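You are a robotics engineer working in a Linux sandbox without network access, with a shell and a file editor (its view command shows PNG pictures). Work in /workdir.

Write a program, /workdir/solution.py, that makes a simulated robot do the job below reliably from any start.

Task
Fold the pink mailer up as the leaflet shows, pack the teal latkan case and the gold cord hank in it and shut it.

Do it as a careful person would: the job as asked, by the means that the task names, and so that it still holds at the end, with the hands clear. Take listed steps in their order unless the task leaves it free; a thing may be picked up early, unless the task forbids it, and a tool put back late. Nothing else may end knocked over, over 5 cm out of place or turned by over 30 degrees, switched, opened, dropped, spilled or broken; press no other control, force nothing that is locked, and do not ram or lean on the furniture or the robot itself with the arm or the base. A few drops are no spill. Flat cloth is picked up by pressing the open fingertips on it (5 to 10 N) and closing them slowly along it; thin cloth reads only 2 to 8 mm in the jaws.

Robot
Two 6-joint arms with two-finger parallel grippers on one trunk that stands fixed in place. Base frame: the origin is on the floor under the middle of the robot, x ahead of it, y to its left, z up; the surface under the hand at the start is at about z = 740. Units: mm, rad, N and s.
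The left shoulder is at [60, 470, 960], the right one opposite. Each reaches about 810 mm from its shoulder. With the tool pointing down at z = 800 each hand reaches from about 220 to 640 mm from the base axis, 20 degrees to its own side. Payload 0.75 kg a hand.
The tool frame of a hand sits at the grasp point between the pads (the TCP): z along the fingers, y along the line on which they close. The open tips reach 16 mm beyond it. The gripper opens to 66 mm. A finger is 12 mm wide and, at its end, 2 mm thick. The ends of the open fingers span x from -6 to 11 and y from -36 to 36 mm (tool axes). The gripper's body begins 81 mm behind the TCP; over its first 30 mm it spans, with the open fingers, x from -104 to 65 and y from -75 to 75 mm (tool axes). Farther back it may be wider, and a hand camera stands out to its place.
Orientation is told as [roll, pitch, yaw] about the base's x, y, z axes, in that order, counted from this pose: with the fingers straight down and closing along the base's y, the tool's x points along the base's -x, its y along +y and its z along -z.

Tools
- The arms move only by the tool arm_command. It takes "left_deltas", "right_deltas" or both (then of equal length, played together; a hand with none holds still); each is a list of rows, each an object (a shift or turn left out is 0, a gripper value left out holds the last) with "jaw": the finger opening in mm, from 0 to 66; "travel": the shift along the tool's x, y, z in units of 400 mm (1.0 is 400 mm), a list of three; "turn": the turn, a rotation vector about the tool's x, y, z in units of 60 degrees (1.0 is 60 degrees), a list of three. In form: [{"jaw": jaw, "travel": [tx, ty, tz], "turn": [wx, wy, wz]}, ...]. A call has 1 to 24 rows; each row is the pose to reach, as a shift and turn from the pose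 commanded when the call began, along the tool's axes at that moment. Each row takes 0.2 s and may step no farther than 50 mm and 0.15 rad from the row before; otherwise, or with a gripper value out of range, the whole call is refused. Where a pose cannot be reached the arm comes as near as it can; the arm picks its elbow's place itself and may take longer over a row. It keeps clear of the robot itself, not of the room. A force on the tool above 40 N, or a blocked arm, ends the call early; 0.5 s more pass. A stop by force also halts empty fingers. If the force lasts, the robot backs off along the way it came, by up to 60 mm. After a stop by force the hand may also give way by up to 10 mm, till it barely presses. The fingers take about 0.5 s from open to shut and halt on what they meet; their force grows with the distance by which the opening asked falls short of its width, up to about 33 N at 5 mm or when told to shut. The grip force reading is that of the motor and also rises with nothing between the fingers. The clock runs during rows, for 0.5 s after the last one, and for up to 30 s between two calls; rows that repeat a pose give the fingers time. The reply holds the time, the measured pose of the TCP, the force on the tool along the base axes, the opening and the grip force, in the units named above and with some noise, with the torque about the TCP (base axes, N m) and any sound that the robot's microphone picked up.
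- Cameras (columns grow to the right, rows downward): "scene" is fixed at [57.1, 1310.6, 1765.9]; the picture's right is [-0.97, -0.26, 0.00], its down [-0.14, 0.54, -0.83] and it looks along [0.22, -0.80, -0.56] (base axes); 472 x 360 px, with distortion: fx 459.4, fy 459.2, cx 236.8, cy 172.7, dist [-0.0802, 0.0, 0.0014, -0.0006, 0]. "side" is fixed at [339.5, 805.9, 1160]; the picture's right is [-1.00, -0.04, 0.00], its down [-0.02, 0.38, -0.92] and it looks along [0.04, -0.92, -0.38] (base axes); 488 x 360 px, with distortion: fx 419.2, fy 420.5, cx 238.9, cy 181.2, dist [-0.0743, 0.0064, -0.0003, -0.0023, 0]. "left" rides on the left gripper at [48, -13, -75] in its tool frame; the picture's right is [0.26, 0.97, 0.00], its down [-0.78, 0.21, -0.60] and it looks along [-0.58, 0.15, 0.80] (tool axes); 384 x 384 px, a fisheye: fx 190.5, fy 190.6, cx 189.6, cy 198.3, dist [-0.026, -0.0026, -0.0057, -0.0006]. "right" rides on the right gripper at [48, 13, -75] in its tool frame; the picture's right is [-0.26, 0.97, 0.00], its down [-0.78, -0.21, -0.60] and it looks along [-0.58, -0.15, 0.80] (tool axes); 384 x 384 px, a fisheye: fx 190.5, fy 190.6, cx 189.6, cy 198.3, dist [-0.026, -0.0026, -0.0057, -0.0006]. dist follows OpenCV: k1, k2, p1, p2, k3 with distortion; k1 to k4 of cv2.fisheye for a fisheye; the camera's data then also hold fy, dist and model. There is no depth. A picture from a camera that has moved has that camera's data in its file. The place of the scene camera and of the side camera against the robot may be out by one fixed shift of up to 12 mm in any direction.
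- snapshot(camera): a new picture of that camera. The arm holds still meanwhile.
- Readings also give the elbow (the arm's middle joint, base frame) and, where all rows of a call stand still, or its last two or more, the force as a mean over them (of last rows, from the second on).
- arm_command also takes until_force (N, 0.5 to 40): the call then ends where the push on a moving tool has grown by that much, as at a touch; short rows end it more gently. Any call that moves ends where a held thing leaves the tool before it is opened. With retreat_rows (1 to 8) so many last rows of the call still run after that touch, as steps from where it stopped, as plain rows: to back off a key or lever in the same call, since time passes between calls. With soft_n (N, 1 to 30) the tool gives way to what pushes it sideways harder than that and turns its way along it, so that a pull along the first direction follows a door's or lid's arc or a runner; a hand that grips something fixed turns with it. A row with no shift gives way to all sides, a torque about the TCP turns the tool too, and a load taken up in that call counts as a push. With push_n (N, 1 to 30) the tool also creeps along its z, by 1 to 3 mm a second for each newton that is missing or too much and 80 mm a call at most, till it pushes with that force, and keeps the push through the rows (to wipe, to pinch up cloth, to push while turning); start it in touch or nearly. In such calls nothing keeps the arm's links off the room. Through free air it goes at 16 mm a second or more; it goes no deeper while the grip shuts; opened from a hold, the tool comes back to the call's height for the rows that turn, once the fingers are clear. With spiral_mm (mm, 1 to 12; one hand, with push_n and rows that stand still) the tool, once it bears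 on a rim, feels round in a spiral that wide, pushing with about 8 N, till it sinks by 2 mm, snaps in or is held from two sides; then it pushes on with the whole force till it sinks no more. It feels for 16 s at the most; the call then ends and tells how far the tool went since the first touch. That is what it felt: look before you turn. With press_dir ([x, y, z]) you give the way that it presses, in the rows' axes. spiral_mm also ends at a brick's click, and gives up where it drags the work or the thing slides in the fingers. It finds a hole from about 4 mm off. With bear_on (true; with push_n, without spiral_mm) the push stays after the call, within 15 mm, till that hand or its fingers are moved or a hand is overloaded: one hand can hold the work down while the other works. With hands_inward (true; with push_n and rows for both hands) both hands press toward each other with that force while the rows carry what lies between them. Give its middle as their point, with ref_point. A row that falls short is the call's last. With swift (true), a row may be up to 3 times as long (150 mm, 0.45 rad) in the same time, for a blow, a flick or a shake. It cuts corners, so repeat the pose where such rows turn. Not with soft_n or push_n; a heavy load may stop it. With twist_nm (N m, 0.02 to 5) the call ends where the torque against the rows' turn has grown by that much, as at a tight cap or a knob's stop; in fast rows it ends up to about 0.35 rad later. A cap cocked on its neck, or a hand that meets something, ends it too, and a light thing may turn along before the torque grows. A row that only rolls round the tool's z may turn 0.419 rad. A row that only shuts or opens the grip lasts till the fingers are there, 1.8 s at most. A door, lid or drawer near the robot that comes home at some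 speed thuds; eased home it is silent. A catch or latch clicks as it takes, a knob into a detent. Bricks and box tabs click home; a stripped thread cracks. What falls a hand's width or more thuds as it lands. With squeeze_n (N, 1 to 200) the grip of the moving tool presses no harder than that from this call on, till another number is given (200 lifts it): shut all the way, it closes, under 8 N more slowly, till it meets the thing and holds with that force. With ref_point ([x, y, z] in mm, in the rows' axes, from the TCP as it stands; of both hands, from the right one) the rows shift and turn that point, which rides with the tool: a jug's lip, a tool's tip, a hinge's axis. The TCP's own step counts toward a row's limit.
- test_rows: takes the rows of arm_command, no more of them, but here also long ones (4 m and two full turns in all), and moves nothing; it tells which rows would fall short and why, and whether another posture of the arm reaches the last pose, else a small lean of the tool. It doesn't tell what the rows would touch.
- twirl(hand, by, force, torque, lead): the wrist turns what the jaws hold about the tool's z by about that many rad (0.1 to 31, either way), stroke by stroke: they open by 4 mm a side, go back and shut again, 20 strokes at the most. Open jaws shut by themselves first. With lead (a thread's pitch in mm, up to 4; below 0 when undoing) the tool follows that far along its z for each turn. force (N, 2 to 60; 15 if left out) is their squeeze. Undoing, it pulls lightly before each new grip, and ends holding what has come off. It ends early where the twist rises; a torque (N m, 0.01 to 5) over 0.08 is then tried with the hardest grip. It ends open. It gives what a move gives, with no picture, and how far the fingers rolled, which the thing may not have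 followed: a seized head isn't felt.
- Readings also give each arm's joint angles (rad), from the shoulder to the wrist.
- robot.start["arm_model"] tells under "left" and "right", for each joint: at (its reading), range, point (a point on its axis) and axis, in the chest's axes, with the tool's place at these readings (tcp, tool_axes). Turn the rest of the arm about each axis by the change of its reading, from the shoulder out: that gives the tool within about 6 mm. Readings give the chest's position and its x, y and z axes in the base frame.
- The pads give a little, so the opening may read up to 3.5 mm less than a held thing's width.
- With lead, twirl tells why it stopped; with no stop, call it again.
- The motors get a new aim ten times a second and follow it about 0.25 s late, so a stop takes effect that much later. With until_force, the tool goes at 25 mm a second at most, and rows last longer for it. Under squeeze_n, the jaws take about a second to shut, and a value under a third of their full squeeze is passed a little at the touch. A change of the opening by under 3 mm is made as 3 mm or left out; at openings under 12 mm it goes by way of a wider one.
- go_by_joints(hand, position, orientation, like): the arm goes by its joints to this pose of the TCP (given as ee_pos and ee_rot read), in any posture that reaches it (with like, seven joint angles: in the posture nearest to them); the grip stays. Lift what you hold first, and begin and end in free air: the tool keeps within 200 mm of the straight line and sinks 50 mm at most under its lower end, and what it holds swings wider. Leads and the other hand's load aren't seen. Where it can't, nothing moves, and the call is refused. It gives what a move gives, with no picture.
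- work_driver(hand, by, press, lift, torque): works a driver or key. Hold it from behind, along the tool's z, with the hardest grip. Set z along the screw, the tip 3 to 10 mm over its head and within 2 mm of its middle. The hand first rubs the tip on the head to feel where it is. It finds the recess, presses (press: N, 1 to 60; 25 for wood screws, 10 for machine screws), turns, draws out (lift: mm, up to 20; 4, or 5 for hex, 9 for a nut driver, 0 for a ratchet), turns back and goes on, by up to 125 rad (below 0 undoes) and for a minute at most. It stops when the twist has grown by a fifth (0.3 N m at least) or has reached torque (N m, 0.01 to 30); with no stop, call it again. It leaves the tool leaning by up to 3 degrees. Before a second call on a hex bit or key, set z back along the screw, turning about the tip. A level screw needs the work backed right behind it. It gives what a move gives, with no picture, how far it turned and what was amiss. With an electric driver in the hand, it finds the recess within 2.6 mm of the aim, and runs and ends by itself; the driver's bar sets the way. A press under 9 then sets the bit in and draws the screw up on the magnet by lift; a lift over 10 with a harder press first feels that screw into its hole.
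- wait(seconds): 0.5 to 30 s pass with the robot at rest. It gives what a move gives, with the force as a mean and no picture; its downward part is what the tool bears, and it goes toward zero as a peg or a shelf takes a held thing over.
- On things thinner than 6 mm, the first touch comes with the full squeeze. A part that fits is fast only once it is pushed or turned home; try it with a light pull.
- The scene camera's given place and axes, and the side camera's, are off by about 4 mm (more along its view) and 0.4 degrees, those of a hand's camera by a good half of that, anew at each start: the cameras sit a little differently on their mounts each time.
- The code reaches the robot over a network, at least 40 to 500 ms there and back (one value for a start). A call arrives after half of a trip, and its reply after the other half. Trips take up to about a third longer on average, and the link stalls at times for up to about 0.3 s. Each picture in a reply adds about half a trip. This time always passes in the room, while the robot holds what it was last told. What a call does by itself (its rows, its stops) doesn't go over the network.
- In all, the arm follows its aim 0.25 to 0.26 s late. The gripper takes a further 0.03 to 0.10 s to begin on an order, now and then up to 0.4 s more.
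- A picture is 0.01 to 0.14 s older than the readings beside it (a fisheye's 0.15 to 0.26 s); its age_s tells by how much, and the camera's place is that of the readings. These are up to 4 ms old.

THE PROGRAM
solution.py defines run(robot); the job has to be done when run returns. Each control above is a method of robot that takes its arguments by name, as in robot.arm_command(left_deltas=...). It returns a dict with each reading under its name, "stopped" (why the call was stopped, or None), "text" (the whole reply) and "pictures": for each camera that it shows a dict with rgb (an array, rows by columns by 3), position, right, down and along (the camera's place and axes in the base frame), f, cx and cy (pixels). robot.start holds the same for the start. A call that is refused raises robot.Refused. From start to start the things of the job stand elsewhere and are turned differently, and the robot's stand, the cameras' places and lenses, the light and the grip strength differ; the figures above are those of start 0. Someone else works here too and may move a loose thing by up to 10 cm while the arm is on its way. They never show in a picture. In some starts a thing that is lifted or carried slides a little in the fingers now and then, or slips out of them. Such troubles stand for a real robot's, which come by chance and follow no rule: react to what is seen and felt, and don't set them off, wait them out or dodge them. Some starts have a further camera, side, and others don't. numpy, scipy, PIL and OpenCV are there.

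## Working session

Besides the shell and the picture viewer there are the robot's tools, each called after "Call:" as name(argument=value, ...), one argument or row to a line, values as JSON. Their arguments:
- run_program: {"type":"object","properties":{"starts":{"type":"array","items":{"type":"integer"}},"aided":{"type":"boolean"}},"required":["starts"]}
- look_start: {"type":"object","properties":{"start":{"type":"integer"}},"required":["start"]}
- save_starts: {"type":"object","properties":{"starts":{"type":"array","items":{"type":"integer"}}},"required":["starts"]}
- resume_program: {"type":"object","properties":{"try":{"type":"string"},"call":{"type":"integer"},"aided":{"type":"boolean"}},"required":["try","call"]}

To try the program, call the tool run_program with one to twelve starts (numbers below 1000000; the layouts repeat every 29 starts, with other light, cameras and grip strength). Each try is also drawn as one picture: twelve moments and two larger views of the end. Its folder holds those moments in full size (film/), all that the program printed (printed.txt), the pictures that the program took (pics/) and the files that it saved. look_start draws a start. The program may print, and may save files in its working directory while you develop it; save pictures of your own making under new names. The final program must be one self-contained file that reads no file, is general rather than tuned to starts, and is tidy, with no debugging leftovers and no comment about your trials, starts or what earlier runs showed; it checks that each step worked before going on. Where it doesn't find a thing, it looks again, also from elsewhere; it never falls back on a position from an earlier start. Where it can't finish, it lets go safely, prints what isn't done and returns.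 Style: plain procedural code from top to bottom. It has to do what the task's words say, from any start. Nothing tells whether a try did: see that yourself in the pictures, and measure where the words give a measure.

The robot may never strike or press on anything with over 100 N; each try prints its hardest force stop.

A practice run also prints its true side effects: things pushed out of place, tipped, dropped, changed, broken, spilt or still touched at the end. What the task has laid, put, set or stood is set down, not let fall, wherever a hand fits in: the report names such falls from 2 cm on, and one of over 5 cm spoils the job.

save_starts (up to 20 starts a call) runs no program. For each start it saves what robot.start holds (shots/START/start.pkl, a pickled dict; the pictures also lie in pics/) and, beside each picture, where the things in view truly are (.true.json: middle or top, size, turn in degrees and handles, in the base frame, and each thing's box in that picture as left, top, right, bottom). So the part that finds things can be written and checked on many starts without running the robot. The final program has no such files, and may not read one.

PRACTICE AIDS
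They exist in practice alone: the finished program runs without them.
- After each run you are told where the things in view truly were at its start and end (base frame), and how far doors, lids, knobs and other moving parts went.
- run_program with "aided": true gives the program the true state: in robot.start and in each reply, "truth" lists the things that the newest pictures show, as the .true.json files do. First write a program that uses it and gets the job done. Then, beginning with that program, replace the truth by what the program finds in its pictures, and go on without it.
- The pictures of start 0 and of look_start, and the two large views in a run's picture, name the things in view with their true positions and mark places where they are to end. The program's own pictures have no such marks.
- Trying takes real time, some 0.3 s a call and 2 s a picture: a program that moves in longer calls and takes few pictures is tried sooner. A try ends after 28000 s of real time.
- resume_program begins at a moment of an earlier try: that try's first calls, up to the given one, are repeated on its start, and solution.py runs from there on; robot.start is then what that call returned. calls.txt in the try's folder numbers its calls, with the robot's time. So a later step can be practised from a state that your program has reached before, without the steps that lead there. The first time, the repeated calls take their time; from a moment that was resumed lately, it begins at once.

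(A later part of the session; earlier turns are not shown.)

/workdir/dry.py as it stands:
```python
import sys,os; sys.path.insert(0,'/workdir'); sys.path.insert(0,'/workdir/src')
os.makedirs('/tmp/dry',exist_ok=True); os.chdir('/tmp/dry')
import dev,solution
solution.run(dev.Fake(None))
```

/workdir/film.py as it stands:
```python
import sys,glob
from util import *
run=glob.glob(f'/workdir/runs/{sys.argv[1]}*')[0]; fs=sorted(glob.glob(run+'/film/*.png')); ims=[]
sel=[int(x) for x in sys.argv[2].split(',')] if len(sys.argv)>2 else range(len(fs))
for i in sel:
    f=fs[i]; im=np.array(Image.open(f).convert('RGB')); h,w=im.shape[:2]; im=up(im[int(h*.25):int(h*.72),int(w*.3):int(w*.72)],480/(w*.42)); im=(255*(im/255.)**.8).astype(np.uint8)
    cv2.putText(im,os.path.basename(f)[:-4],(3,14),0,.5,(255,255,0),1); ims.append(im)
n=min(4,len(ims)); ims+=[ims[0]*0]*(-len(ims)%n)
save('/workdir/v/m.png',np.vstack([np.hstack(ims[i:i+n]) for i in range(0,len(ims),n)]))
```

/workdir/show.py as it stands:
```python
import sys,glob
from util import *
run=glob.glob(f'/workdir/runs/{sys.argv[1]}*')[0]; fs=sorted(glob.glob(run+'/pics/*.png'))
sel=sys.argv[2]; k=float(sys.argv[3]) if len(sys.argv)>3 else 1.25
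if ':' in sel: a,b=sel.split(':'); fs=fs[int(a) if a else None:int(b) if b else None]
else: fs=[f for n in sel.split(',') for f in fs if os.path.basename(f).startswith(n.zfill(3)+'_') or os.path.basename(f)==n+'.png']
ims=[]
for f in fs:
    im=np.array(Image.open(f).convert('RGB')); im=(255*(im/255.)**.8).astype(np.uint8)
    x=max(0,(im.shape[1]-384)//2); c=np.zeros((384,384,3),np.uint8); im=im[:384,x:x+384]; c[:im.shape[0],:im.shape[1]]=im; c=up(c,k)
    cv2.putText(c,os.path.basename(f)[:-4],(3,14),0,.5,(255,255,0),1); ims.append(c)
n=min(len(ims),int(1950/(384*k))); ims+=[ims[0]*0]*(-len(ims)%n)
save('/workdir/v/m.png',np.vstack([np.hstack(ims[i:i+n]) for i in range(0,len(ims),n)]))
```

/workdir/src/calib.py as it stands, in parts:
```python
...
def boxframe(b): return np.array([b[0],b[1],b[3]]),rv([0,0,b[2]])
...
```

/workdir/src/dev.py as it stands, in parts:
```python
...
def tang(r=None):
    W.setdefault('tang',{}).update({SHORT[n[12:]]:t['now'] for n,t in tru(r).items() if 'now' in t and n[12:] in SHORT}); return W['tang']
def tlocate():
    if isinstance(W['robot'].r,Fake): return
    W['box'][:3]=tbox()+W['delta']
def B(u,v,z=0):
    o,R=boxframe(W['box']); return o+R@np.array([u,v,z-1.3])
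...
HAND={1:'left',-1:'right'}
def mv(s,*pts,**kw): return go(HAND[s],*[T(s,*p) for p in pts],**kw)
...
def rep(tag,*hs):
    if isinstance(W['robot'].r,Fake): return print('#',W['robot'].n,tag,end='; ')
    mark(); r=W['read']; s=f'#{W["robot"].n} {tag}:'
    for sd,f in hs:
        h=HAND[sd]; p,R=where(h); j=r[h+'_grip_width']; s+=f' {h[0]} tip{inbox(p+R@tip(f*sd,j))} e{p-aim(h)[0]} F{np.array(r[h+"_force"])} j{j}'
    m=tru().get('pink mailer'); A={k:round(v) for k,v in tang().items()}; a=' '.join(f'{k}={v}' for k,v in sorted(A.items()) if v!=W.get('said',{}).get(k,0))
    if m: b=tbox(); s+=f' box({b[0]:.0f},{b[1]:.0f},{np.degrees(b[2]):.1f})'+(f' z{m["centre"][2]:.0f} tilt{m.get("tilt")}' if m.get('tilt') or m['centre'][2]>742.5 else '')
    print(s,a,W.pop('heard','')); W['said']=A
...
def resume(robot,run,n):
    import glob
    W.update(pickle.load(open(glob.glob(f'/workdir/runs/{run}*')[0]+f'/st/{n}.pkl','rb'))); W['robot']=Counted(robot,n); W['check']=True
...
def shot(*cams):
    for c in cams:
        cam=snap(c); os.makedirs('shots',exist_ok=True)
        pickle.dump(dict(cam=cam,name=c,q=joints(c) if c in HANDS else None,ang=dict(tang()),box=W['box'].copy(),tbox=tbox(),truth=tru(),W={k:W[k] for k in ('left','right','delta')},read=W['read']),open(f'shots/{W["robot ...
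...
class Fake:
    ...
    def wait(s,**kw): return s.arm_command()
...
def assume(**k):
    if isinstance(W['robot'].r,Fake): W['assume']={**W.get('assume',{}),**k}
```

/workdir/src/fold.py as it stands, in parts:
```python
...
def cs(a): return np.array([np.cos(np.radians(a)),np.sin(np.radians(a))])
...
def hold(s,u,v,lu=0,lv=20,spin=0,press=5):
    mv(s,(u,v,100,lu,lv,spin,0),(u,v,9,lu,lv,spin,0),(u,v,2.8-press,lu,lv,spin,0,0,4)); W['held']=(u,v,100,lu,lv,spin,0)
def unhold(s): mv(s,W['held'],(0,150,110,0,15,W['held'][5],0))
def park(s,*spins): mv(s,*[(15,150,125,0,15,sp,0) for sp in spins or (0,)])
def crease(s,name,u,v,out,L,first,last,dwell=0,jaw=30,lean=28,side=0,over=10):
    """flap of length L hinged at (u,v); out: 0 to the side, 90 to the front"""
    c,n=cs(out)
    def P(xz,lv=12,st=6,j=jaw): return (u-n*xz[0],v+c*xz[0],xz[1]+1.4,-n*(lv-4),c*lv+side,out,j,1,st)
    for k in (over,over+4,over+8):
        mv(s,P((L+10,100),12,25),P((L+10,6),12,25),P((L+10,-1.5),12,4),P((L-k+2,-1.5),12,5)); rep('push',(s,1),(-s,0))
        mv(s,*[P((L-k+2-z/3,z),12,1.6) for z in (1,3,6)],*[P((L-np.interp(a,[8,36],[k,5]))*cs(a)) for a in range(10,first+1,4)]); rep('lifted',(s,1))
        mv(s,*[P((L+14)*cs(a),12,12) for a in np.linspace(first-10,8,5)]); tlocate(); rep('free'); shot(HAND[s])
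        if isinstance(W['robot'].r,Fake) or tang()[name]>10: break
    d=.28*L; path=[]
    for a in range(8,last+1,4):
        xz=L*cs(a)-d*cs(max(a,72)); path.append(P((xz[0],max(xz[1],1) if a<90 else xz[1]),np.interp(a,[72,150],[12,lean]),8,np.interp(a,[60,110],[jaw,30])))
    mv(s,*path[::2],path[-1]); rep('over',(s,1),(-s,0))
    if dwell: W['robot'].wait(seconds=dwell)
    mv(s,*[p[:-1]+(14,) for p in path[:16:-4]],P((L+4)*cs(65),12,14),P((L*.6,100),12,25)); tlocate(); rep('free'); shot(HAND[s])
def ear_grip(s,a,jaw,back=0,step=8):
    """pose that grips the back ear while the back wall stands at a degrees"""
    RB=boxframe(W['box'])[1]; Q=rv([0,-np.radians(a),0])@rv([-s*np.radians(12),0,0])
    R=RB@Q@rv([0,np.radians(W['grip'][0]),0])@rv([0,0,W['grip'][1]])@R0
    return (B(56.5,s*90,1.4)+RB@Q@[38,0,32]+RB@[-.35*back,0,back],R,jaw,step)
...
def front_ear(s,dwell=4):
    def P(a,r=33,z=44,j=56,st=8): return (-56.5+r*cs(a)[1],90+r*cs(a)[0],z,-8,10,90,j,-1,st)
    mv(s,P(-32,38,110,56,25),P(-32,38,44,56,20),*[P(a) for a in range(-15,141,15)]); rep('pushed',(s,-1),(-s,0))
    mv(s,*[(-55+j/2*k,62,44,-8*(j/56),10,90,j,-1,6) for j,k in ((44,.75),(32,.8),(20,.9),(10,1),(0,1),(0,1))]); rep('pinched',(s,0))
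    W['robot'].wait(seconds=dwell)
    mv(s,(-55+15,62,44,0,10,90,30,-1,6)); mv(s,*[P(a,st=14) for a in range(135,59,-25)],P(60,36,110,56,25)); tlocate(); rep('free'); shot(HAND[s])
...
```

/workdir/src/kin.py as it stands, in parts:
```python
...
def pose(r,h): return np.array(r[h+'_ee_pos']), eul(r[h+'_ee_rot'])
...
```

Call:
resume_program(
  try="009_start18",
  call=14,
  aided=true,
)

```text
start 18: the program crashed; ended at 242 s after 75 calls; force stops 0; side effects: order box is still touched; picture: runs/019_start18/film.png
truly, at the start (base frame, mm): pink mailer middle [314.0, 49.0, 741.0], turned -91.0 degrees; teal latkan case middle [396.0, 345.0, 749.0], turned 25.0 degrees; pink mailer inside top [318.0, 49.0, 743.0], turned -91.0 degrees; gold cord hank middle [410.0, -287.0, 748.0], turned -156.0 degrees; pink mailer left back ear middle [404.0, 162.0, 741.0], turned to 0.0 degrees (shut 90.0, open 0.0); pink mailer left outer wall middle [317.0, 174.0, 741.0], turned to -0.0 degrees (shut 90.0, open 0.0); pink mailer left wall top middle [318.0, 209.0, 741.0], turned to 0.0 degrees (shut 90.0, open 0.0); pink mailer left inner wall middle [319.0, 243.0, 741.0], turned to 0.0 degrees (shut 90.0, open 0.0); pink mailer left lid wing middle [492.0, 150.0, 741.0], turned to 0.0 degrees (shut 90.0, open 0.0); pink mailer back wall middle [402.0, 47.0, 741.0], turned to -0.0 degrees (shut 90.0, open 0.0); pink mailer left front ear middle [231.0, 166.0, 741.0], turned to -0.0 degrees (shut 90.0, open 0.0); pink mailer lid middle [489.0, 45.0, 741.0], turned to -0.0 degrees (shut 90.0, open 0.0); pink mailer right outer wall middle [311.0, -76.0, 741.0], turned to -0.0 degrees (shut 90.0, open 0.0); pink mailer right wall top middle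 [310.0, -111.0, 741.0], turned to 0.0 degrees (shut 90.0, open 0.0); pink mailer right front ear middle [225.0, -64.0, 741.0], turned to -0.0 degrees (shut 90.0, open 0.0); pink mailer right inner wall middle [309.0, -145.0, 741.0], turned to 0.0 degrees (shut 90.0, open 0.0)
truly, at the end (base frame, mm): pink mailer middle [424.0, 5.0, 741.0], turned -106.0 degrees; teal latkan case middle [396.0, 345.0, 749.0], turned 25.0 degrees; pink mailer inside top [428.0, 4.0, 743.0], turned -106.0 degrees; gold cord hank middle [410.0, -287.0, 748.0], turned -156.0 degrees; pink mailer left back ear middle [515.0, 72.0, 778.0], turned to 91.6 degrees (shut 90.0, open 0.0); pink mailer back wall middle [505.0, -18.0, 757.0], turned to 30.0 degrees (shut 90.0, open 0.0); pink mailer left outer wall middle [457.0, 125.0, 742.0], turned to 0.0 degrees (shut 90.0, open 0.0); pink mailer front wall middle [339.0, 28.0, 742.0], turned to 0.7 degrees (shut 90.0, open 0.0); pink mailer left wall top middle [467.0, 159.0, 742.0], turned to 0.1 degrees (shut 90.0, open 0.0); pink mailer left front ear middle [371.0, 139.0, 742.0], turned to 0.1 degrees (shut 90.0, open 0.0); pink mailer right back ear middle [467.0, -104.0, 778.0], turned to 83.1 degrees (shut 90.0, open 0.0); pink mailer right wall top middle [381.0, -149.0, 742.0], turned to 0.1 degrees (shut 90.0, open 0.0); pink mailer right outer wall middle [390.0, -116.0, 742.0], turned to 0.0 degrees (shut 90.0, open 0.0); pink mailer right inner wall middle [372.0, -182.0, 742.0], turned to 0.0 degrees (shut 90.0, open 0.0); pink mailer lid middle [577.0, -38.0, 800.0], turned to -0.3 degrees (shut 90.0, open 0.0); pink mailer left inner wall middle [476.0, 192.0, 742.0], turned to -0.0 degrees (shut 90.0, open 0.0)
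truly, parts that move: pink mailer left back ear turns from 90 (shut) to 0 (open) degrees: 0 at the start, 0 to 172 on the way, 91.6 at the end; pink mailer left outer wall turns from 90 (shut) to 0 (open) degrees: -0 at the start, -0 to 0.1 on the way, 0 at the end; pink mailer left wall top turns from 90 (shut) to 0 (open) degrees: 0 at the start, 0 to 0.1 on the way, 0.1 at the end; pink mailer left inner wall turns from 90 (shut) to 0 (open) degrees: 0 at the start, 0 to 0 on the way, -0 at the end; pink mailer left lid wing turns from 90 (shut) to 0 (open) degrees: 0 at the start, 0 to 0 on the way, 0 at the end; pink mailer back wall turns from 90 (shut) to 0 (open) degrees: -0 at the start, -0 to 79.1 on the way, 30 at the end; pink mailer left front ear turns from 90 (shut) to 0 (open) degrees: -0 at the start, -0 to 0.1 on the way, 0.1 at the end; pink mailer lid turns from 90 (shut) to 0 (open) degrees: -0 at the start, -0.3 to -0 on the way, -0.3 at the end
 l tip[-113.1   36.6    2. ] e[-13.4  -2.7   1.4] F[-16.3  12.1  15.5] j66.0 r tip[ 30.1 -38.4   2.7] e[13.6  0.2 10.8] F[ 3.3 -3.   8.5] j0.0 box(403,7,-7.3)  
#68 lifted: l tip[-93.1  42.4  41.6] e[ 0.4  1.9 -3.5] F[-0.4  1.3 -1.9] j66.0 box(412,6,-11.7)  
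#69 free: box(412,6,-11.7)  
#72 over: l tip[-9.  37.9  5.4] e[ 2.5 -2.5  7.2] F[-7.1  8.5 11.9] j30.3 r tip[ 19.1 -34.8   2.3] e[14.5  0.5 10.4] F[ 2.4 -2.   9.5] j0.0 box(418,6,-15.5) front=1 
#74 free: box(418,6,-15.7)  
#80 pushed: l tip[-32.8  68.2  43.5] e[ 0.6  1.3 -0.6] F[ 0.1  1.2 -0.2] j56.1 r tip[ 17.3 -25.7   3.2] e[0.3 4.1 7.3] F[-3.5 -5.1 11.3] j0.0 box(421,11,-15.7)  
#81 pinched: l tip[-55.3  62.9  43.6] e[ 0.   1.  -0.4] F[-3.7  3.2  0.5] j0.0 box(421,11,-15.5)  
#84 free: box(422,11,-15.8)  
Traceback (most recent call last):
  File "solution.py", line 13, in run
    hold(1,18,30,5,press=7); front_ear(-1); assume(fearR=92); unhold(1); park(-1,0); shot('left','right','side')
                             ~~~~~~~~~^^^^
  File "/workdir/src/fold.py", line 44, in front_ear
    mv(s,P(-32,38,110,56,25),P(-32,38,44,56,20),*[P(a) for a in range(-15,141,15)]); rep('pushed',(s,-1),(-s,0))
    ~~^^^^^^^^^^^^^^^^^^^^^^^^^^^^^^^^^^^^^^^^^^^^^^^^^^^^^^^^^^^^^^^^^^^^^^^^^^^^^
  File "/workdir/src/dev.py", line 32, in mv
    def mv(s,*pts,**kw): return go(HAND[s],*[T(s,*p) for p in pts],**kw)
                                ~~^^^^^^^^^^^^^^^^^^^^^^^^^^^^^^^^^^^^^^
  File "/workdir/src/motion.py", line 61, in go
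    def go(h,*pts,step=25,**kw): return play({h:route(h,pts,step)},**kw)
                                        ~~~~^^^^^^^^^^^^^^^^^^^^^^^^^^^^
  File "/workdir/src/motion.py", line 32, in play
    C={h:rows_for(h,list(p)+[p[-1]]*(n-len(p))) for h,p in paths.items()}
         ~~~~~~~~^^^^^^^^^^^^^^^^^^^^^^^^^^^^^^
  File "/workdir/src/motion.py", line 24, in rows_for
    if e>1e-3 or (q<a['rng'][:,0]+.02).any() or (q>a['rng'][:,1]-.02).any() or q[2]<.3: raise RuntimeError(f'{h} cannot reach {p.round()} {q.round(2)} {e}')
                                                                                        ^^^^^^^^^^^^^^^^^^^^^^^^^^^^^^^^^^^^^^^^^^^^^^^^^^^^^^^^^^^^^^^^^^^^
RuntimeError: right cannot reach [277. -81. 815.] [ 1.1  0.4  1.9 -0.1  0.7  3. ] 3.9225591185261996e-07
```

```bash
cd /workdir && cat runs/019_start18/printed.txt | cut -c1-260 | head -50; python3 film.py 019 6,7,8,9,10,11
```

```text
#17 dragged: box(307,10,-0.6)  
#20 push: l tip[ 86.  142.9   0.6] e[2.2 8.7 0.7] F[-8.1 16.5 11.3] j31.8 r tip[ 28.8 -46.6   2.3] e[-1.2  1.3  6.4] F[-3.8 -8.4 15.2] j0.0 box(309,13,-1.2)  
#21 lifted: l tip[ 88.6 127.9  36.8] e[ 4.7  9.9 -1.9] F[-1.3 10.1  5.1] j31.2 box(310,13,-1.9) bearL=45 
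#22 free: box(310,14,-2.0) bearL=19 
#25 over: l tip[88.1 50.9  9. ] e[ 3.8 -2.5 10.3] F[-7.8 12.7 17. ] j30.3 r tip[ 28.6 -48.2   2.4] e[0.6 2.  6.6] F[-2.2 -7.  13.8] j0.0 box(312,14,-2.5) bearL=172 
#27 free: box(313,14,-3.1) bearL=92 
#32 push: r tip[  86.3 -142.4   -0.2] e[ 2.  -8.4 -0.1] F[ -8.6 -15.5  10.1] j31.5 l tip[28.8 45.2  3.1] e[-1.3 -2.6  7.3] F[-5.8  9.2 16.4] j0.0 box(313,11,-3.1)  
#33 lifted: r tip[  87.9 -126.5   36.8] e[ 3.6 -8.6 -2. ] F[ -3.2 -11.3   6. ] j31.2 box(314,11,-2.4) bearR=45 
#34 free: box(314,10,-2.5) bearR=18 
#37 over: r tip[ 85.9 -51.2   7.9] e[1.9 2.1 9.2] F[ -8.8 -13.7  16.6] j30.6 l tip[29.1 47.8  3.3] e[ 0.1 -3.2  7.5] F[-2.1  6.1 15.9] j0.0 box(315,10,-1.9) bearR=172 
#39 free: box(316,10,-1.3) bearR=90 
#44 gripped: r tip[ 84.5 -97.1  19.3] e[ 2.4 -2.8 -1.7] F[-6.5 -4.1  1.7] j1.8 box(318,4,-1.5) bearR=78 
#45 raised: r tip[  44.  -100.4   26.8] e[ 2.4 -6.  -3.1] F[ 1.7 -3.   1.9] j1.8 l tip[-6.  32.6  5.1] e[ 1.7 -7.  10.1] F[-2.7  5.7 14.3] j0.0 box(316,2,-2.8) back=79 bearR=79 

   near at #46 of 11 rows: {'r d405-lid': (-1, 4), 'r d405-wingR': (-13, 8)}
#48 left: box(317,2,-2.5) back=33 bearR=83 
#56 dragged: box(376,2,-1.0) back=30 

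   near at #59 of 18 rows: {'l platform': (4, 12)}
#59 push: l tip[-115.2   37.6    1.3] e[-7.4 -2.7  1. ] F[-10.2   6.6  11.5] j66.0 r tip[ 39.5 -30.6   3.2] e[ 6.3  3.  11.3] F[-4.8 -5.6 12.7] j0.0 box(382,9,-1.5)  
#60 lifted: l tip[-93.8  41.3  41.9] e[-0.5  1.2 -3.4] F[-0.6  1.6 -2.5] j66.0 box(386,10,-2.9)  

   near at #61 of 6 rows: {'l platform': (2, 5)}
#61 free: box(386,10,-2.9)  
#63 push: l tip[-115.6   37.4    1.6] e[-11.8  -2.7   1.3] F[-12.8   8.5  10.6] j66.0 r tip[ 34.9 -38.    3.6] e[10.   3.  11.7] F[-0.3 -2.8 11.4] j0.0 box(390,10,-3.4)  
#64 lifted: l tip[-92.9  41.8  41.2] e[ 0.5  1.5 -3.9] F[-1.9  0.1 -2.9] j66.0 box(397,10,-6.7)  
#65 free: box(397,10,-6.7)  
#67 push: l tip[-113.1   36.6    2. ] e[-13.4  -2.7   1.4] F[-16.3  12.1  15.5] j66.0 r tip[ 30.1 -38.4   2.7] e[13.6  0.2 10.8] F[ 3.3 -3.   8.5] j0.0 box(403,7,-7.3)  
#68 lifted: l tip[-93.1  42.4  41.6] e[ 0.4  1.9 -3.5] F[-0.4  1.3 -1.9] j66.0 box(412,6,-11.7)  
#69 free: box(412,6,-11.7)  
#72 over: l tip[-9.  37.9  5.4] e[ 2.5 -2.5  7.2] F[-7.1  8.5 11.9] j30.3 r tip[ 19.1 -34.8   2.3] e[14.5  0.5 10.4] F[ 2.4 -2.   9.5] j0.0 box(418,6,-15.5) front=1 
#74 free: box(418,6,-15.7)  
#80 pushed: l tip[-32.8  68.2  43.5] e[ 0.6  1.3 -0.6] F[ 0.1  1.2 -0.2] j56.1 r tip[ 17.3 -25.7   3.2] e[0.3 4.1 7.3] F[-3.5 -5.1 11.3] j0.0 box(421,11,-15.7)  
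#81 pinched: l tip[-55.3  62.9  43.6] e[ 0.   1.  -0.4] F[-3.7  3.2  0.5] j0.0 box(421,11,-15.5)  
#84 free: box(422,11,-15.8)  
Traceback (most recent call last):
  File "solution.py", line 13, in run
    hold(1,18,30,5,press=7); front_ear(-1); assume(fearR=92); unhold(1); park(-1,0); shot('left','right','side')
                             ~~~~~~~~~^^^^
  File "/workdir/src/fold.py", line 44, in front_ear
    mv(s,P(-32,38,110,56,25),P(-32,38,44,56,20),*[P(a) for a in range(-15,141,15)]); rep('pushed',(s,-1),(-s,0))
    ~~^^^^^^^^^^^^^^^^^^^^^^^^^^^^^^^^^^^^^^^^^^^^^^^^^^^^^^^^^^^^^^^^^^^^^^^^^^^^^
  File "/workdir/src/dev.py", line 32, in mv
    def mv(s,*pts,**kw): return go(HAND[s],*[T(s,*p) for p in pts],**kw)
                                ~~^^^^^^^^^^^^^^^^^^^^^^^^^^^^^^^^^^^^^^
  File "/workdir/src/motion.py", line 61, in go
```

View /workdir/v/m.png

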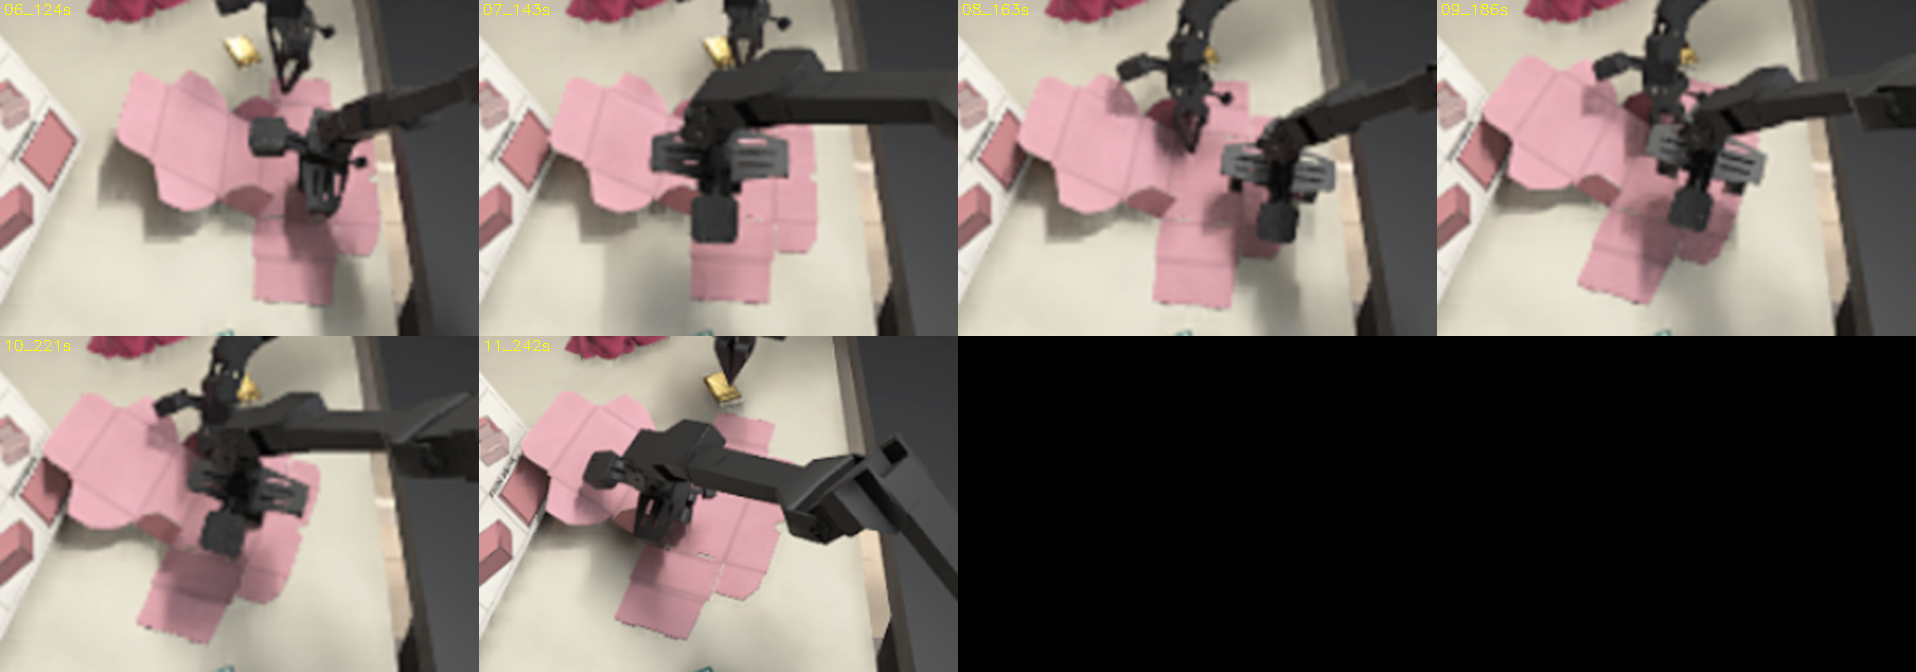

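```bash
cd /workdir && cat > solution.py <<'E'
import sys; sys.path.insert(0,'/workdir/src')
from fold import *
def lift(s,u,v,out,L,lv,side,k,top=30,jaw=66):
    c,n=cs(out)
    def P(xz,st=6): return (u-n*xz[0],v+c*xz[0],xz[1]+1.4,-n*lv,c*lv+side,out,jaw,1,st)
    mv(s,P((L+10,60),25),P((L+10,6),25),P((L+10,-1.5),4),P((L-k+2,-1.5),5)); rep('push',(s,1),(-s,0))
    mv(s,*[P((L-k+2-z/3,z),1.) for z in (1,3)]); rep('3',(s,1),(-s,0))
    mv(s,*[P((L-k+2-z/3,z),1.6) for z in (6,)]); rep('6',(s,1),(-s,0))
    mv(s,*[P((L-np.interp(a,[8,36],[k,6]))*cs(a)) for a in range(10,top+1,4)]); rep('lifted',(s,1))
    mv(s,*[P((L+14)*cs(a),12) for a in np.linspace(top-10,8,3)]); tlocate(); rep('free')
def run(robot):
    resume(robot,'019',56)
    park(1,0,90); hold(-1,36,12,0,26,press=11)
    for lv,side in ((8,0),(14,0)):
        lift(1,-56.5,40,90,62,lv,side,13,38)
        if tang()['front']>3: break
E
python3 dry.py | grep near
```

```text
   near at #58 of 13 rows: {'r rail-bearR': (-4, 12)}
   near at #59 of 17 rows: {'l platform': (5, 10)}
   near at #64 of 13 rows: {'l platform': (-3, 6)}
```

```bash
cd /workdir && sed -i "s/hold(-1,36,12,0,26,press=11)/hold(-1,12,-5,0,18,press=11)/; s/((8,0),(14,0))/((8,0),(11,0))/; s/lift(1,-56.5,40/lift(1,-56.5,30/" solution.py && python3 dry.py | grep near
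```

```text
   near at #59 of 18 rows: {'l platform': (5, 12), 'hands eye': (-3, 17)}
   near at #60 of 6 rows: {'hands eye': (-3, 0), 'hands rail': (-2, 5)}
   near at #61 of 2 rows: {'hands rail': (-3, 1)}
   near at #62 of 8 rows: {'hands rail': (-4, 0), 'hands eye': (3, 6)}
   near at #63 of 6 rows: {'hands eye': (-2, 5)}
   near at #64 of 13 rows: {'l platform': (1, 6), 'hands eye': (-1, 12)}
   near at #65 of 6 rows: {'hands eye': (-3, 5)}
   near at #66 of 2 rows: {'hands eye': (-3, 0)}
   near at #67 of 8 rows: {'hands eye': (-3, 0), 'hands motor': (4, 7)}
   near at #68 of 6 rows: {'hands eye': (1, 4)}
```

```bash
cd /workdir && sed -i "s/hold(-1,12,-5,0,18,press=11)/hold(-1,22,14,4,17,press=11)/; s/lift(1,-56.5,30/lift(1,-56.5,34/" solution.py && python3 dry.py | grep near
```

```text
   near at #58 of 13 rows: {'r rail-bearR': (4, 12)}
   near at #59 of 18 rows: {'l platform': (5, 12)}
   near at #64 of 13 rows: {'l platform': (1, 6)}
```

Call:
resume_program(
  try="019_start18",
  call=56,
  aided=true,
)

```text
start 18: the program ran to its end; ended at 172 s after 12 calls; force stops 0; side effects: order box is still touched; picture: runs/020_start18/film.png
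truly, at the start (base frame, mm): pink mailer middle [314.0, 49.0, 741.0], turned -91.0 degrees; teal latkan case middle [396.0, 345.0, 749.0], turned 25.0 degrees; pink mailer inside top [318.0, 49.0, 743.0], turned -91.0 degrees; gold cord hank middle [410.0, -287.0, 748.0], turned -156.0 degrees; pink mailer left back ear middle [404.0, 162.0, 741.0], turned to 0.0 degrees (shut 90.0, open 0.0); pink mailer left outer wall middle [317.0, 174.0, 741.0], turned to -0.0 degrees (shut 90.0, open 0.0); pink mailer left wall top middle [318.0, 209.0, 741.0], turned to 0.0 degrees (shut 90.0, open 0.0); pink mailer left inner wall middle [319.0, 243.0, 741.0], turned to 0.0 degrees (shut 90.0, open 0.0); pink mailer left lid wing middle [492.0, 150.0, 741.0], turned to 0.0 degrees (shut 90.0, open 0.0); pink mailer back wall middle [402.0, 47.0, 741.0], turned to -0.0 degrees (shut 90.0, open 0.0); pink mailer left front ear middle [231.0, 166.0, 741.0], turned to -0.0 degrees (shut 90.0, open 0.0); pink mailer lid middle [489.0, 45.0, 741.0], turned to -0.0 degrees (shut 90.0, open 0.0); pink mailer right outer wall middle [311.0, -76.0, 741.0], turned to -0.0 degrees (shut 90.0, open 0.0); pink mailer right wall top middle [310.0, -111.0, 741.0], turned to 0.0 degrees (shut 90.0, open 0.0); pink mailer right front ear middle [225.0, -64.0, 741.0], turned to -0.0 degrees (shut 90.0, open 0.0); pink mailer right inner wall middle [309.0, -145.0, 741.0], turned to 0.0 degrees (shut 90.0, open 0.0)
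truly, at the end (base frame, mm): pink mailer middle [390.0, 10.0, 741.0], turned -93.0 degrees; teal latkan case middle [396.0, 345.0, 749.0], turned 25.0 degrees; pink mailer inside top [394.0, 9.0, 743.0], turned -93.0 degrees; gold cord hank middle [410.0, -287.0, 748.0], turned -156.0 degrees; pink mailer front wall middle [302.0, 14.0, 742.0], turned to 0.1 degrees (shut 90.0, open 0.0); pink mailer back wall middle [473.0, 5.0, 757.0], turned to 30.3 degrees (shut 90.0, open 0.0); pink mailer right back ear middle [455.0, -87.0, 778.0], turned to 83.0 degrees (shut 90.0, open 0.0); pink mailer left front ear middle [309.0, 129.0, 742.0], turned to 0.1 degrees (shut 90.0, open 0.0); pink mailer right outer wall middle [383.0, -115.0, 742.0], turned to 0.0 degrees (shut 90.0, open 0.0); pink mailer left back ear middle [464.0, 95.0, 778.0], turned to 91.6 degrees (shut 90.0, open 0.0); pink mailer right wall top middle [382.0, -150.0, 742.0], turned to 0.1 degrees (shut 90.0, open 0.0); pink mailer right front ear middle [297.0, -101.0, 742.0], turned to 0.0 degrees (shut 90.0, open 0.0); pink mailer left outer wall middle [396.0, 134.0, 742.0], turned to 0.0 degrees (shut 90.0, open 0.0); pink mailer lid middle [548.0, 2.0, 801.0], turned to -0.3 degrees (shut 90.0, open 0.0); pink mailer right lid wing middle [543.0, -104.0, 801.0], turned to 0.0 degrees (shut 90.0, open 0.0); pink mailer left wall top middle [398.0, 169.0, 742.0], turned to 0.1 degrees (shut 90.0, open 0.0)
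truly, parts that move: pink mailer left back ear turns from 90 (shut) to 0 (open) degrees: 0 at the start, 0 to 172 on the way, 91.6 at the end; pink mailer left outer wall turns from 90 (shut) to 0 (open) degrees: -0 at the start, -0 to 0.1 on the way, 0 at the end; pink mailer left wall top turns from 90 (shut) to 0 (open) degrees: 0 at the start, 0 to 0.1 on the way, 0.1 at the end; pink mailer left inner wall turns from 90 (shut) to 0 (open) degrees: 0 at the start, 0 to 0 on the way, 0 at the end; pink mailer left lid wing turns from 90 (shut) to 0 (open) degrees: 0 at the start, 0 to 0 on the way, 0 at the end; pink mailer back wall turns from 90 (shut) to 0 (open) degrees: -0 at the start, -0 to 79.1 on the way, 30.3 at the end; pink mailer left front ear turns from 90 (shut) to 0 (open) degrees: -0 at the start, -0 to 0.1 on the way, 0.1 at the end; pink mailer lid turns from 90 (shut) to 0 (open) degrees: -0 at the start, -0.3 to -0 on the way, -0.3 at the end

   near at #58 of 13 rows: {'r rail-bearR': (4, 12)}

   near at #59 of 18 rows: {'l platform': (5, 12)}
#59 push: l tip[-114.    33.    -0.2] e[-6.2 -1.5 -0.6] F[-8.2  8.4  6. ] j66.0 r tip[23.3 -8.8  2.7] e[ 1.2  4.9 10.9] F[-3.2 -6.  13.5] j0.0 box(381,9,-1.2) back=30 
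#60 3: l tip[-112.4   34.     0. ] e[-5.6 -0.2 -4.9] F[-3.7 -1.7 -3.6] j66.0 r tip[23.8 -7.9  2.4] e[ 1.7  5.7 10.5] F[-1.7 -5.  11.3] j0.0 box(382,10,-1.5)  
#61 6: l tip[-112.2   34.     1. ] e[-6.3 -0.2 -7. ] F[-3.7 -1.8 -4.1] j66.0 r tip[25.4 -8.3  2.9] e[ 3.3  5.3 11. ] F[-1.5 -4.2 11.8] j0.0 box(383,10,-1.8) front=1 
#62 lifted: l tip[-102.1   33.7   31.8] e[-1.3 -0.2 -4.4] F[-0.6  0.2 -2.4] j66.0 box(384,10,-1.9)  
#63 free: box(384,10,-1.9)  
#64 push: l tip[-118.3   32.9    0.4] e[-10.4  -1.5   0. ] F[-11.9   9.1   8. ] j66.0 r tip[ 18.4 -15.7   2.7] e[ 3.7  5.6 10.8] F[ 0.7 -0.7  9.4] j0.0 box(385,10,-1.9)  
#65 3: l tip[-114.2   33.1    1.5] e[-7.3 -1.  -3.4] F[-5.   1.9 -3.1] j66.0 r tip[ 20.7 -16.9   2.7] e[ 5.9  4.4 10.8] F[ 1.6 -2.5 11.1] j0.0 box(388,10,-2.2) front=2 
#66 6: l tip[-113.3   33.9    1.6] e[-7.4 -0.2 -6.3] F[-5.6  1.  -3.5] j66.0 r tip[ 21.1 -16.6   2.7] e[ 6.3  4.6 10.9] F[ 1.3 -2.9 10.3] j0.0 box(389,10,-2.5)  
#67 lifted: l tip[-101.5   35.8   31.8] e[-0.6  1.7 -4.4] F[-0.6  0.1 -2.9] j66.0 box(390,10,-2.7) front=0 
#68 free: box(390,10,-2.7)
```

```bash
cd /workdir && python3 - <<'E'
import re
s=open('src/fold.py').read()
a=s.index('def crease'); b=s.index('def ear_grip')
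new='''def flap_pose(u,v,out,side=0,lu=0):
    c,n=cs(out)
    return lambda xz,lv=12,st=6,j=30: (u-n*xz[0],v+c*xz[0],xz[1]+1.4,-n*(lv-4)+lu,c*lv+side,out,j,1,st)
def lift_edge(s,name,P,L,first,over=10):
    for k in (over,over+4,over+8):
        mv(s,P((L+10,100),12,25),P((L+10,6),12,25),P((L+10,-1.5),12,4),P((L-k+2,-1.5),12,5))
        mv(s,*[P((L-k+2-z/3,z),12,1.6) for z in (1,3,6)],*[P((L-np.interp(a,[8,36],[k,5]))*cs(a)) for a in range(10,first+1,4)]); rep('lifted',(s,1),(-s,0))
        mv(s,*[P((L+14)*cs(a),12,12) for a in np.linspace(first-10,8,5)]); tlocate(); rep('free'); shot(HAND[s])
        if isinstance(W['robot'].r,Fake) or tang()[name]>10: break
def sweep(P,L,last,d,jaw=30,lean=28):
    path=[]
    for a in range(8,last+1,4):
        xz=L*cs(a)-d*cs(max(a,72)); path.append(P((xz[0],max(xz[1],1) if a<90 else xz[1]),np.interp(a,[72,150],[12,lean]),8,np.interp(a,[60,110],[jaw,30])))
    return path
def overfold(s,P,L,last,dwell=0,jaw=30,lean=28):
    path=sweep(P,L,last,.28*L,jaw,lean)
    mv(s,*path[::2],path[-1]); rep('over',(s,1),(-s,0))
    if dwell: W['robot'].wait(seconds=dwell)
    mv(s,*[p[:-1]+(14,) for p in path[:16:-4]],P((L+4)*cs(65),12,14),P((L*.6,100),12,25)); tlocate(); rep('free'); shot(HAND[s])
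def crease(s,name,u,v,out,L,first,last,dwell=0):
    P=flap_pose(u,v,out); lift_edge(s,name,P,L,first); overfold(s,P,L,last,dwell)
def turned(pose,point,axis,a,jaw,step=8):
    o=B(*point); Q=rv(boxframe(W['box'])[1]@np.array(axis)*np.radians(a)); return (o+Q@(pose[0]-o),Q@pose[1],jaw,step)
def start_front(s,top=52,lu=-14):
    P=flap_pose(-88,90,0,0,lu); lift_edge(s,'fear'+'RL'[s>0],P,51,48); assume(**{'fear'+'RL'[s>0]:76})
    path=sweep(P,51,76,22); mv(s,*path[::2],path[-1]); g=path[-1]
    mv(s,*[g[:6]+(j,)+g[7:] for j in (22,14,6,0,0,0)]); rep('gripped',(s,0)); g=aim(HAND[s])
    go(HAND[s],*[turned(g,(-56.5,0,1.4),(0,1,0),a,0) for a in np.linspace(0,top,9)]); rep('raised',(s,0),(-s,0))
    go(HAND[s],*[turned(g,(-56.5,0,1.4),(0,1,0),a,0) for a in np.linspace(top,20,5)]); p,R=aim(HAND[s])
    go(HAND[s],(p+R[:,1]*s*12,R,44,5),(p+R[:,1]*s*12-R[:,2]*50,R,44)); assume(front=20,**{'fear'+'RL'[s>0]:38}); tlocate(); rep('free'); shot(HAND[s])
'''
open('src/fold.py','w').write(s[:a]+new+s[b:])
E
cat > solution.py <<'E'
import sys; sys.path.insert(0,'/workdir/src')
from fold import *
def run(robot):
    resume(robot,'019',56)
    park(1); hold(-1,-30,48,0,14,press=8); start_front(1); unhold(-1)
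    park(1,0,90); hold(-1,28,34,3,20,press=9); P=flap_pose(-56.5,42,90,18)
    mv(1,P((76,100),12,25,66),P((76,9),12,25,66)); overfold(1,P,62,184,5,66,18); shot('side'); assume(front=92)
    mv(-1,W['held']); hold(-1,18,30,5,press=7); front_ear(1); assume(fearL=92); unhold(-1); park(1,0); park(-1,0,90)
    hold(1,18,30,5,press=7); front_ear(-1); assume(fearR=92); unhold(1); park(-1,0); shot('left','right','side')
E
python3 dry.py | grep near
```

```text
   near at #59 of 15 rows: {'l q4': (0.25, 10)}
   near at #60 of 16 rows: {'l q4': (0.29, 0)}
   near at #61 of 6 rows: {'l q4': (0.27, 5)}
   near at #63 of 12 rows: {'l q4': (0.28, 0), 'l fing-fearL': (-2, 4)}
   near at #72 of 11 rows: {'l platform': (2, 10)}
   near at #73 of 31 rows: {'hands rail': (7, 28)}
   near at #76 of 12 rows: {'hands rail': (10, 0)}
```

```bash
cd /workdir && sed -i "s/top=52,lu=-14/top=50,lu=-6/" src/fold.py && sed -i "s/hold(-1,28,34,3,20/hold(-1,28,37,3,20/" solution.py && python3 dry.py | grep near
```

```text
   near at #63 of 12 rows: {'l fing-fearL': (-1, 4)}
   near at #72 of 11 rows: {'l platform': (2, 10)}
   near at #73 of 31 rows: {'hands rail': (10, 28)}
```

Call:
resume_program(
  try="019_start18",
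  call=56,
  aided=true,
)

```text
start 18: the program crashed; ended at 246 s after 35 calls; force stops 0; side effects: order box is still touched; picture: runs/021_start18/film.png
truly, at the start (base frame, mm): pink mailer middle [314.0, 49.0, 741.0], turned -91.0 degrees; teal latkan case middle [396.0, 345.0, 749.0], turned 25.0 degrees; pink mailer inside top [318.0, 49.0, 743.0], turned -91.0 degrees; gold cord hank middle [410.0, -287.0, 748.0], turned -156.0 degrees; pink mailer left back ear middle [404.0, 162.0, 741.0], turned to 0.0 degrees (shut 90.0, open 0.0); pink mailer left outer wall middle [317.0, 174.0, 741.0], turned to -0.0 degrees (shut 90.0, open 0.0); pink mailer left wall top middle [318.0, 209.0, 741.0], turned to 0.0 degrees (shut 90.0, open 0.0); pink mailer left inner wall middle [319.0, 243.0, 741.0], turned to 0.0 degrees (shut 90.0, open 0.0); pink mailer left lid wing middle [492.0, 150.0, 741.0], turned to 0.0 degrees (shut 90.0, open 0.0); pink mailer back wall middle [402.0, 47.0, 741.0], turned to -0.0 degrees (shut 90.0, open 0.0); pink mailer left front ear middle [231.0, 166.0, 741.0], turned to -0.0 degrees (shut 90.0, open 0.0); pink mailer lid middle [489.0, 45.0, 741.0], turned to -0.0 degrees (shut 90.0, open 0.0); pink mailer right outer wall middle [311.0, -76.0, 741.0], turned to -0.0 degrees (shut 90.0, open 0.0); pink mailer right wall top middle [310.0, -111.0, 741.0], turned to 0.0 degrees (shut 90.0, open 0.0); pink mailer right front ear middle [225.0, -64.0, 741.0], turned to -0.0 degrees (shut 90.0, open 0.0); pink mailer right inner wall middle [309.0, -145.0, 741.0], turned to 0.0 degrees (shut 90.0, open 0.0)
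truly, at the end (base frame, mm): pink mailer middle [431.0, -3.0, 741.0], turned -108.0 degrees; teal latkan case middle [396.0, 345.0, 749.0], turned 25.0 degrees; pink mailer inside top [434.0, -4.0, 743.0], turned -108.0 degrees; gold cord hank middle [410.0, -287.0, 748.0], turned -156.0 degrees; pink mailer left back ear middle [525.0, 60.0, 778.0], turned to 91.6 degrees (shut 90.0, open 0.0); pink mailer back wall middle [510.0, -29.0, 757.0], turned to 30.1 degrees (shut 90.0, open 0.0); pink mailer left outer wall middle [469.0, 116.0, 742.0], turned to 0.0 degrees (shut 90.0, open 0.0); pink mailer left front ear middle [403.0, 96.0, 780.0], turned to 101.2 degrees (shut 90.0, open 0.0); pink mailer front wall middle [358.0, 21.0, 765.0], turned to 50.0 degrees (shut 90.0, open 0.0); pink mailer left wall top middle [480.0, 149.0, 742.0], turned to 0.2 degrees (shut 90.0, open 0.0); pink mailer right back ear middle [468.0, -113.0, 778.0], turned to 83.2 degrees (shut 90.0, open 0.0); pink mailer right wall top middle [381.0, -155.0, 742.0], turned to 0.1 degrees (shut 90.0, open 0.0); pink mailer right outer wall middle [392.0, -122.0, 742.0], turned to 0.0 degrees (shut 90.0, open 0.0); pink mailer right inner wall middle [370.0, -187.0, 742.0], turned to 0.0 degrees (shut 90.0, open 0.0); pink mailer right front ear middle [323.0, -89.0, 765.0], turned to 0.3 degrees (shut 90.0, open 0.0); pink mailer lid middle [581.0, -52.0, 800.0], turned to -0.4 degrees (shut 90.0, open 0.0)
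truly, parts that move: pink mailer left back ear turns from 90 (shut) to 0 (open) degrees: 0 at the start, 0 to 91.6 on the way, 91.6 at the end; pink mailer left outer wall turns from 90 (shut) to 0 (open) degrees: -0 at the start, -0 to 0.2 on the way, 0 at the end; pink mailer left wall top turns from 90 (shut) to 0 (open) degrees: 0 at the start, 0 to 0.2 on the way, 0.2 at the end; pink mailer left inner wall turns from 90 (shut) to 0 (open) degrees: 0 at the start, 0 to 0 on the way, 0 at the end; pink mailer left lid wing turns from 90 (shut) to 0 (open) degrees: 0 at the start, 0 to 0 on the way, 0 at the end; pink mailer back wall turns from 90 (shut) to 0 (open) degrees: -0 at the start, -0 to 30.6 on the way, 30.1 at the end; pink mailer left front ear turns from 90 (shut) to 0 (open) degrees: -0 at the start, -0 to 172 on the way, 101.2 at the end; pink mailer lid turns from 90 (shut) to 0 (open) degrees: -0 at the start, -0.4 to -0 on the way, -0.4 at the end
6  0.7  1.4] j1.8 r tip[-35.4 -41.2   2.6] e[1.5 4.8 7.7] F[-1.3 -1.9 11.5] j0.0 box(384,-2,-0.8) fearL=75 front=49 
#67 free: box(384,-2,-0.9) fearL=42 front=19 

   near at #73 of 31 rows: {'hands rail': (10, 28)}
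#74 over: l tip[-19.1  37.2   2.4] e[-6.5 -4.9  4.2] F[-13.2   9.7  13.5] j30.9 r tip[ 40.3 -35.3   2.3] e[11.9  1.2  8.4] F[ 3.2 -2.8  9.1] j0.0 box(420,0,-14.6) back=31 front=70 
#76 free: box(420,1,-15.3) back=30 front=47 
#82 pushed: l tip[-26.8  64.7  53. ] e[ 5.6 -3.3  8.3] F[ 2.7 -0.9  4.9] j55.8 r tip[ 18.3 -25.6   3.6] e[1.3 3.9 7.7] F[-4.8 -6.8 12.7] j0.0 box(422,4,-15.3) fearL=132 front=84 
#83 pinched: l tip[-55.9  61.   42.6] e[-1.1 -0.6 -1.4] F[-2.9  1.8  0.5] j8.4 box(424,5,-16.3) fearL=172 
#86 free: box(426,6,-18.5) fearL=101 front=50 
Traceback (most recent call last):
  File "solution.py", line 9, in run
    hold(1,18,30,5,press=7); front_ear(-1); assume(fearR=92); unhold(1); park(-1,0); shot('left','right','side')
                             ~~~~~~~~~^^^^
  File "/workdir/src/fold.py", line 59, in front_ear
    mv(s,P(-32,38,110,56,25),P(-32,38,44,56,20),*[P(a) for a in range(-15,141,15)]); rep('pushed',(s,-1),(-s,0))
    ~~^^^^^^^^^^^^^^^^^^^^^^^^^^^^^^^^^^^^^^^^^^^^^^^^^^^^^^^^^^^^^^^^^^^^^^^^^^^^^
  File "/workdir/src/dev.py", line 32, in mv
    def mv(s,*pts,**kw): return go(HAND[s],*[T(s,*p) for p in pts],**kw)
                                ~~^^^^^^^^^^^^^^^^^^^^^^^^^^^^^^^^^^^^^^
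  File "/workdir/src/motion.py", line 61, in go
    def go(h,*pts,step=25,**kw): return play({h:route(h,pts,step)},**kw)
                                        ~~~~^^^^^^^^^^^^^^^^^^^^^^^^^^^^
  File "/workdir/src/motion.py", line 32, in play
    C={h:rows_for(h,list(p)+[p[-1]]*(n-len(p))) for h,p in paths.items()}
         ~~~~~~~~^^^^^^^^^^^^^^^^^^^^^^^^^^^^^^
  File "/workdir/src/motion.py", line 24, in rows_for
    if e>1e-3 or (q<a['rng'][:,0]+.02).any() or (q>a['rng'][:,1]-.02).any() or q[2]<.3: raise RuntimeError(f'{h} cannot reach {p.round()} {q.round(2)} {e}')
                                                                                        ^^^^^^^^^^^^^^^^^^^^^^^^^^^^^^^^^^^^^^^^^^^^^^^^^^^^^^^^^^^^^^^^^^^^
RuntimeError: right cannot reach [278. -80. 864.] [ 1.1  0.3  1.8 -0.1  0.8  3.1] 2.2916080020697027e-10
```

```bash
cd /workdir && cat runs/021_start18/printed.txt | cut -c1-260 | head -12; ls runs/021_start18/pics; python3 show.py 021 -6: 1.0
```

```text
#60 lifted: l tip[-88.6 132.6  31. ] e[-0.3  9.2 -3.6] F[-4.8 14.5  5.2] j31.8 r tip[-27.4 -47.1   2.2] e[2.6 0.7 7.3] F[-0.1 -7.2 15.6] j0.0 box(382,1,0.0) back=30 fearL=36 
#61 free: box(382,1,0.0) fearL=15 
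#64 gripped: l tip[-87.7  95.6  27.7] e[ 0.3 -1.4 -1.8] F[ 3.9 -7.8 -0.1] j1.8 box(384,-4,-0.1) fearL=76 
#65 raised: l tip[-54.9  94.9  43.6] e[ 0.2 -2.   0. ] F[-4.6  0.7  1.4] j1.8 r tip[-35.4 -41.2   2.6] e[1.5 4.8 7.7] F[-1.3 -1.9 11.5] j0.0 box(384,-2,-0.8) fearL=75 front=49 
#67 free: box(384,-2,-0.9) fearL=42 front=19 

   near at #73 of 31 rows: {'hands rail': (10, 28)}
#74 over: l tip[-19.1  37.2   2.4] e[-6.5 -4.9  4.2] F[-13.2   9.7  13.5] j30.9 r tip[ 40.3 -35.3   2.3] e[11.9  1.2  8.4] F[ 3.2 -2.8  9.1] j0.0 box(420,0,-14.6) back=31 front=70 
#76 free: box(420,1,-15.3) back=30 front=47 
#82 pushed: l tip[-26.8  64.7  53. ] e[ 5.6 -3.3  8.3] F[ 2.7 -0.9  4.9] j55.8 r tip[ 18.3 -25.6   3.6] e[1.3 3.9 7.7] F[-4.8 -6.8 12.7] j0.0 box(422,4,-15.3) fearL=132 front=84 
#83 pinched: l tip[-55.9  61.   42.6] e[-1.1 -0.6 -1.4] F[-2.9  1.8  0.5] j8.4 box(424,5,-16.3) fearL=172 
#86 free: box(426,6,-18.5) fearL=101 front=50 
085_left.json
085_left.png
093_left.json
093_left.png
105_left.json
105_left.png
106_side.json
106_side.png
117_left.json
117_left.png
```

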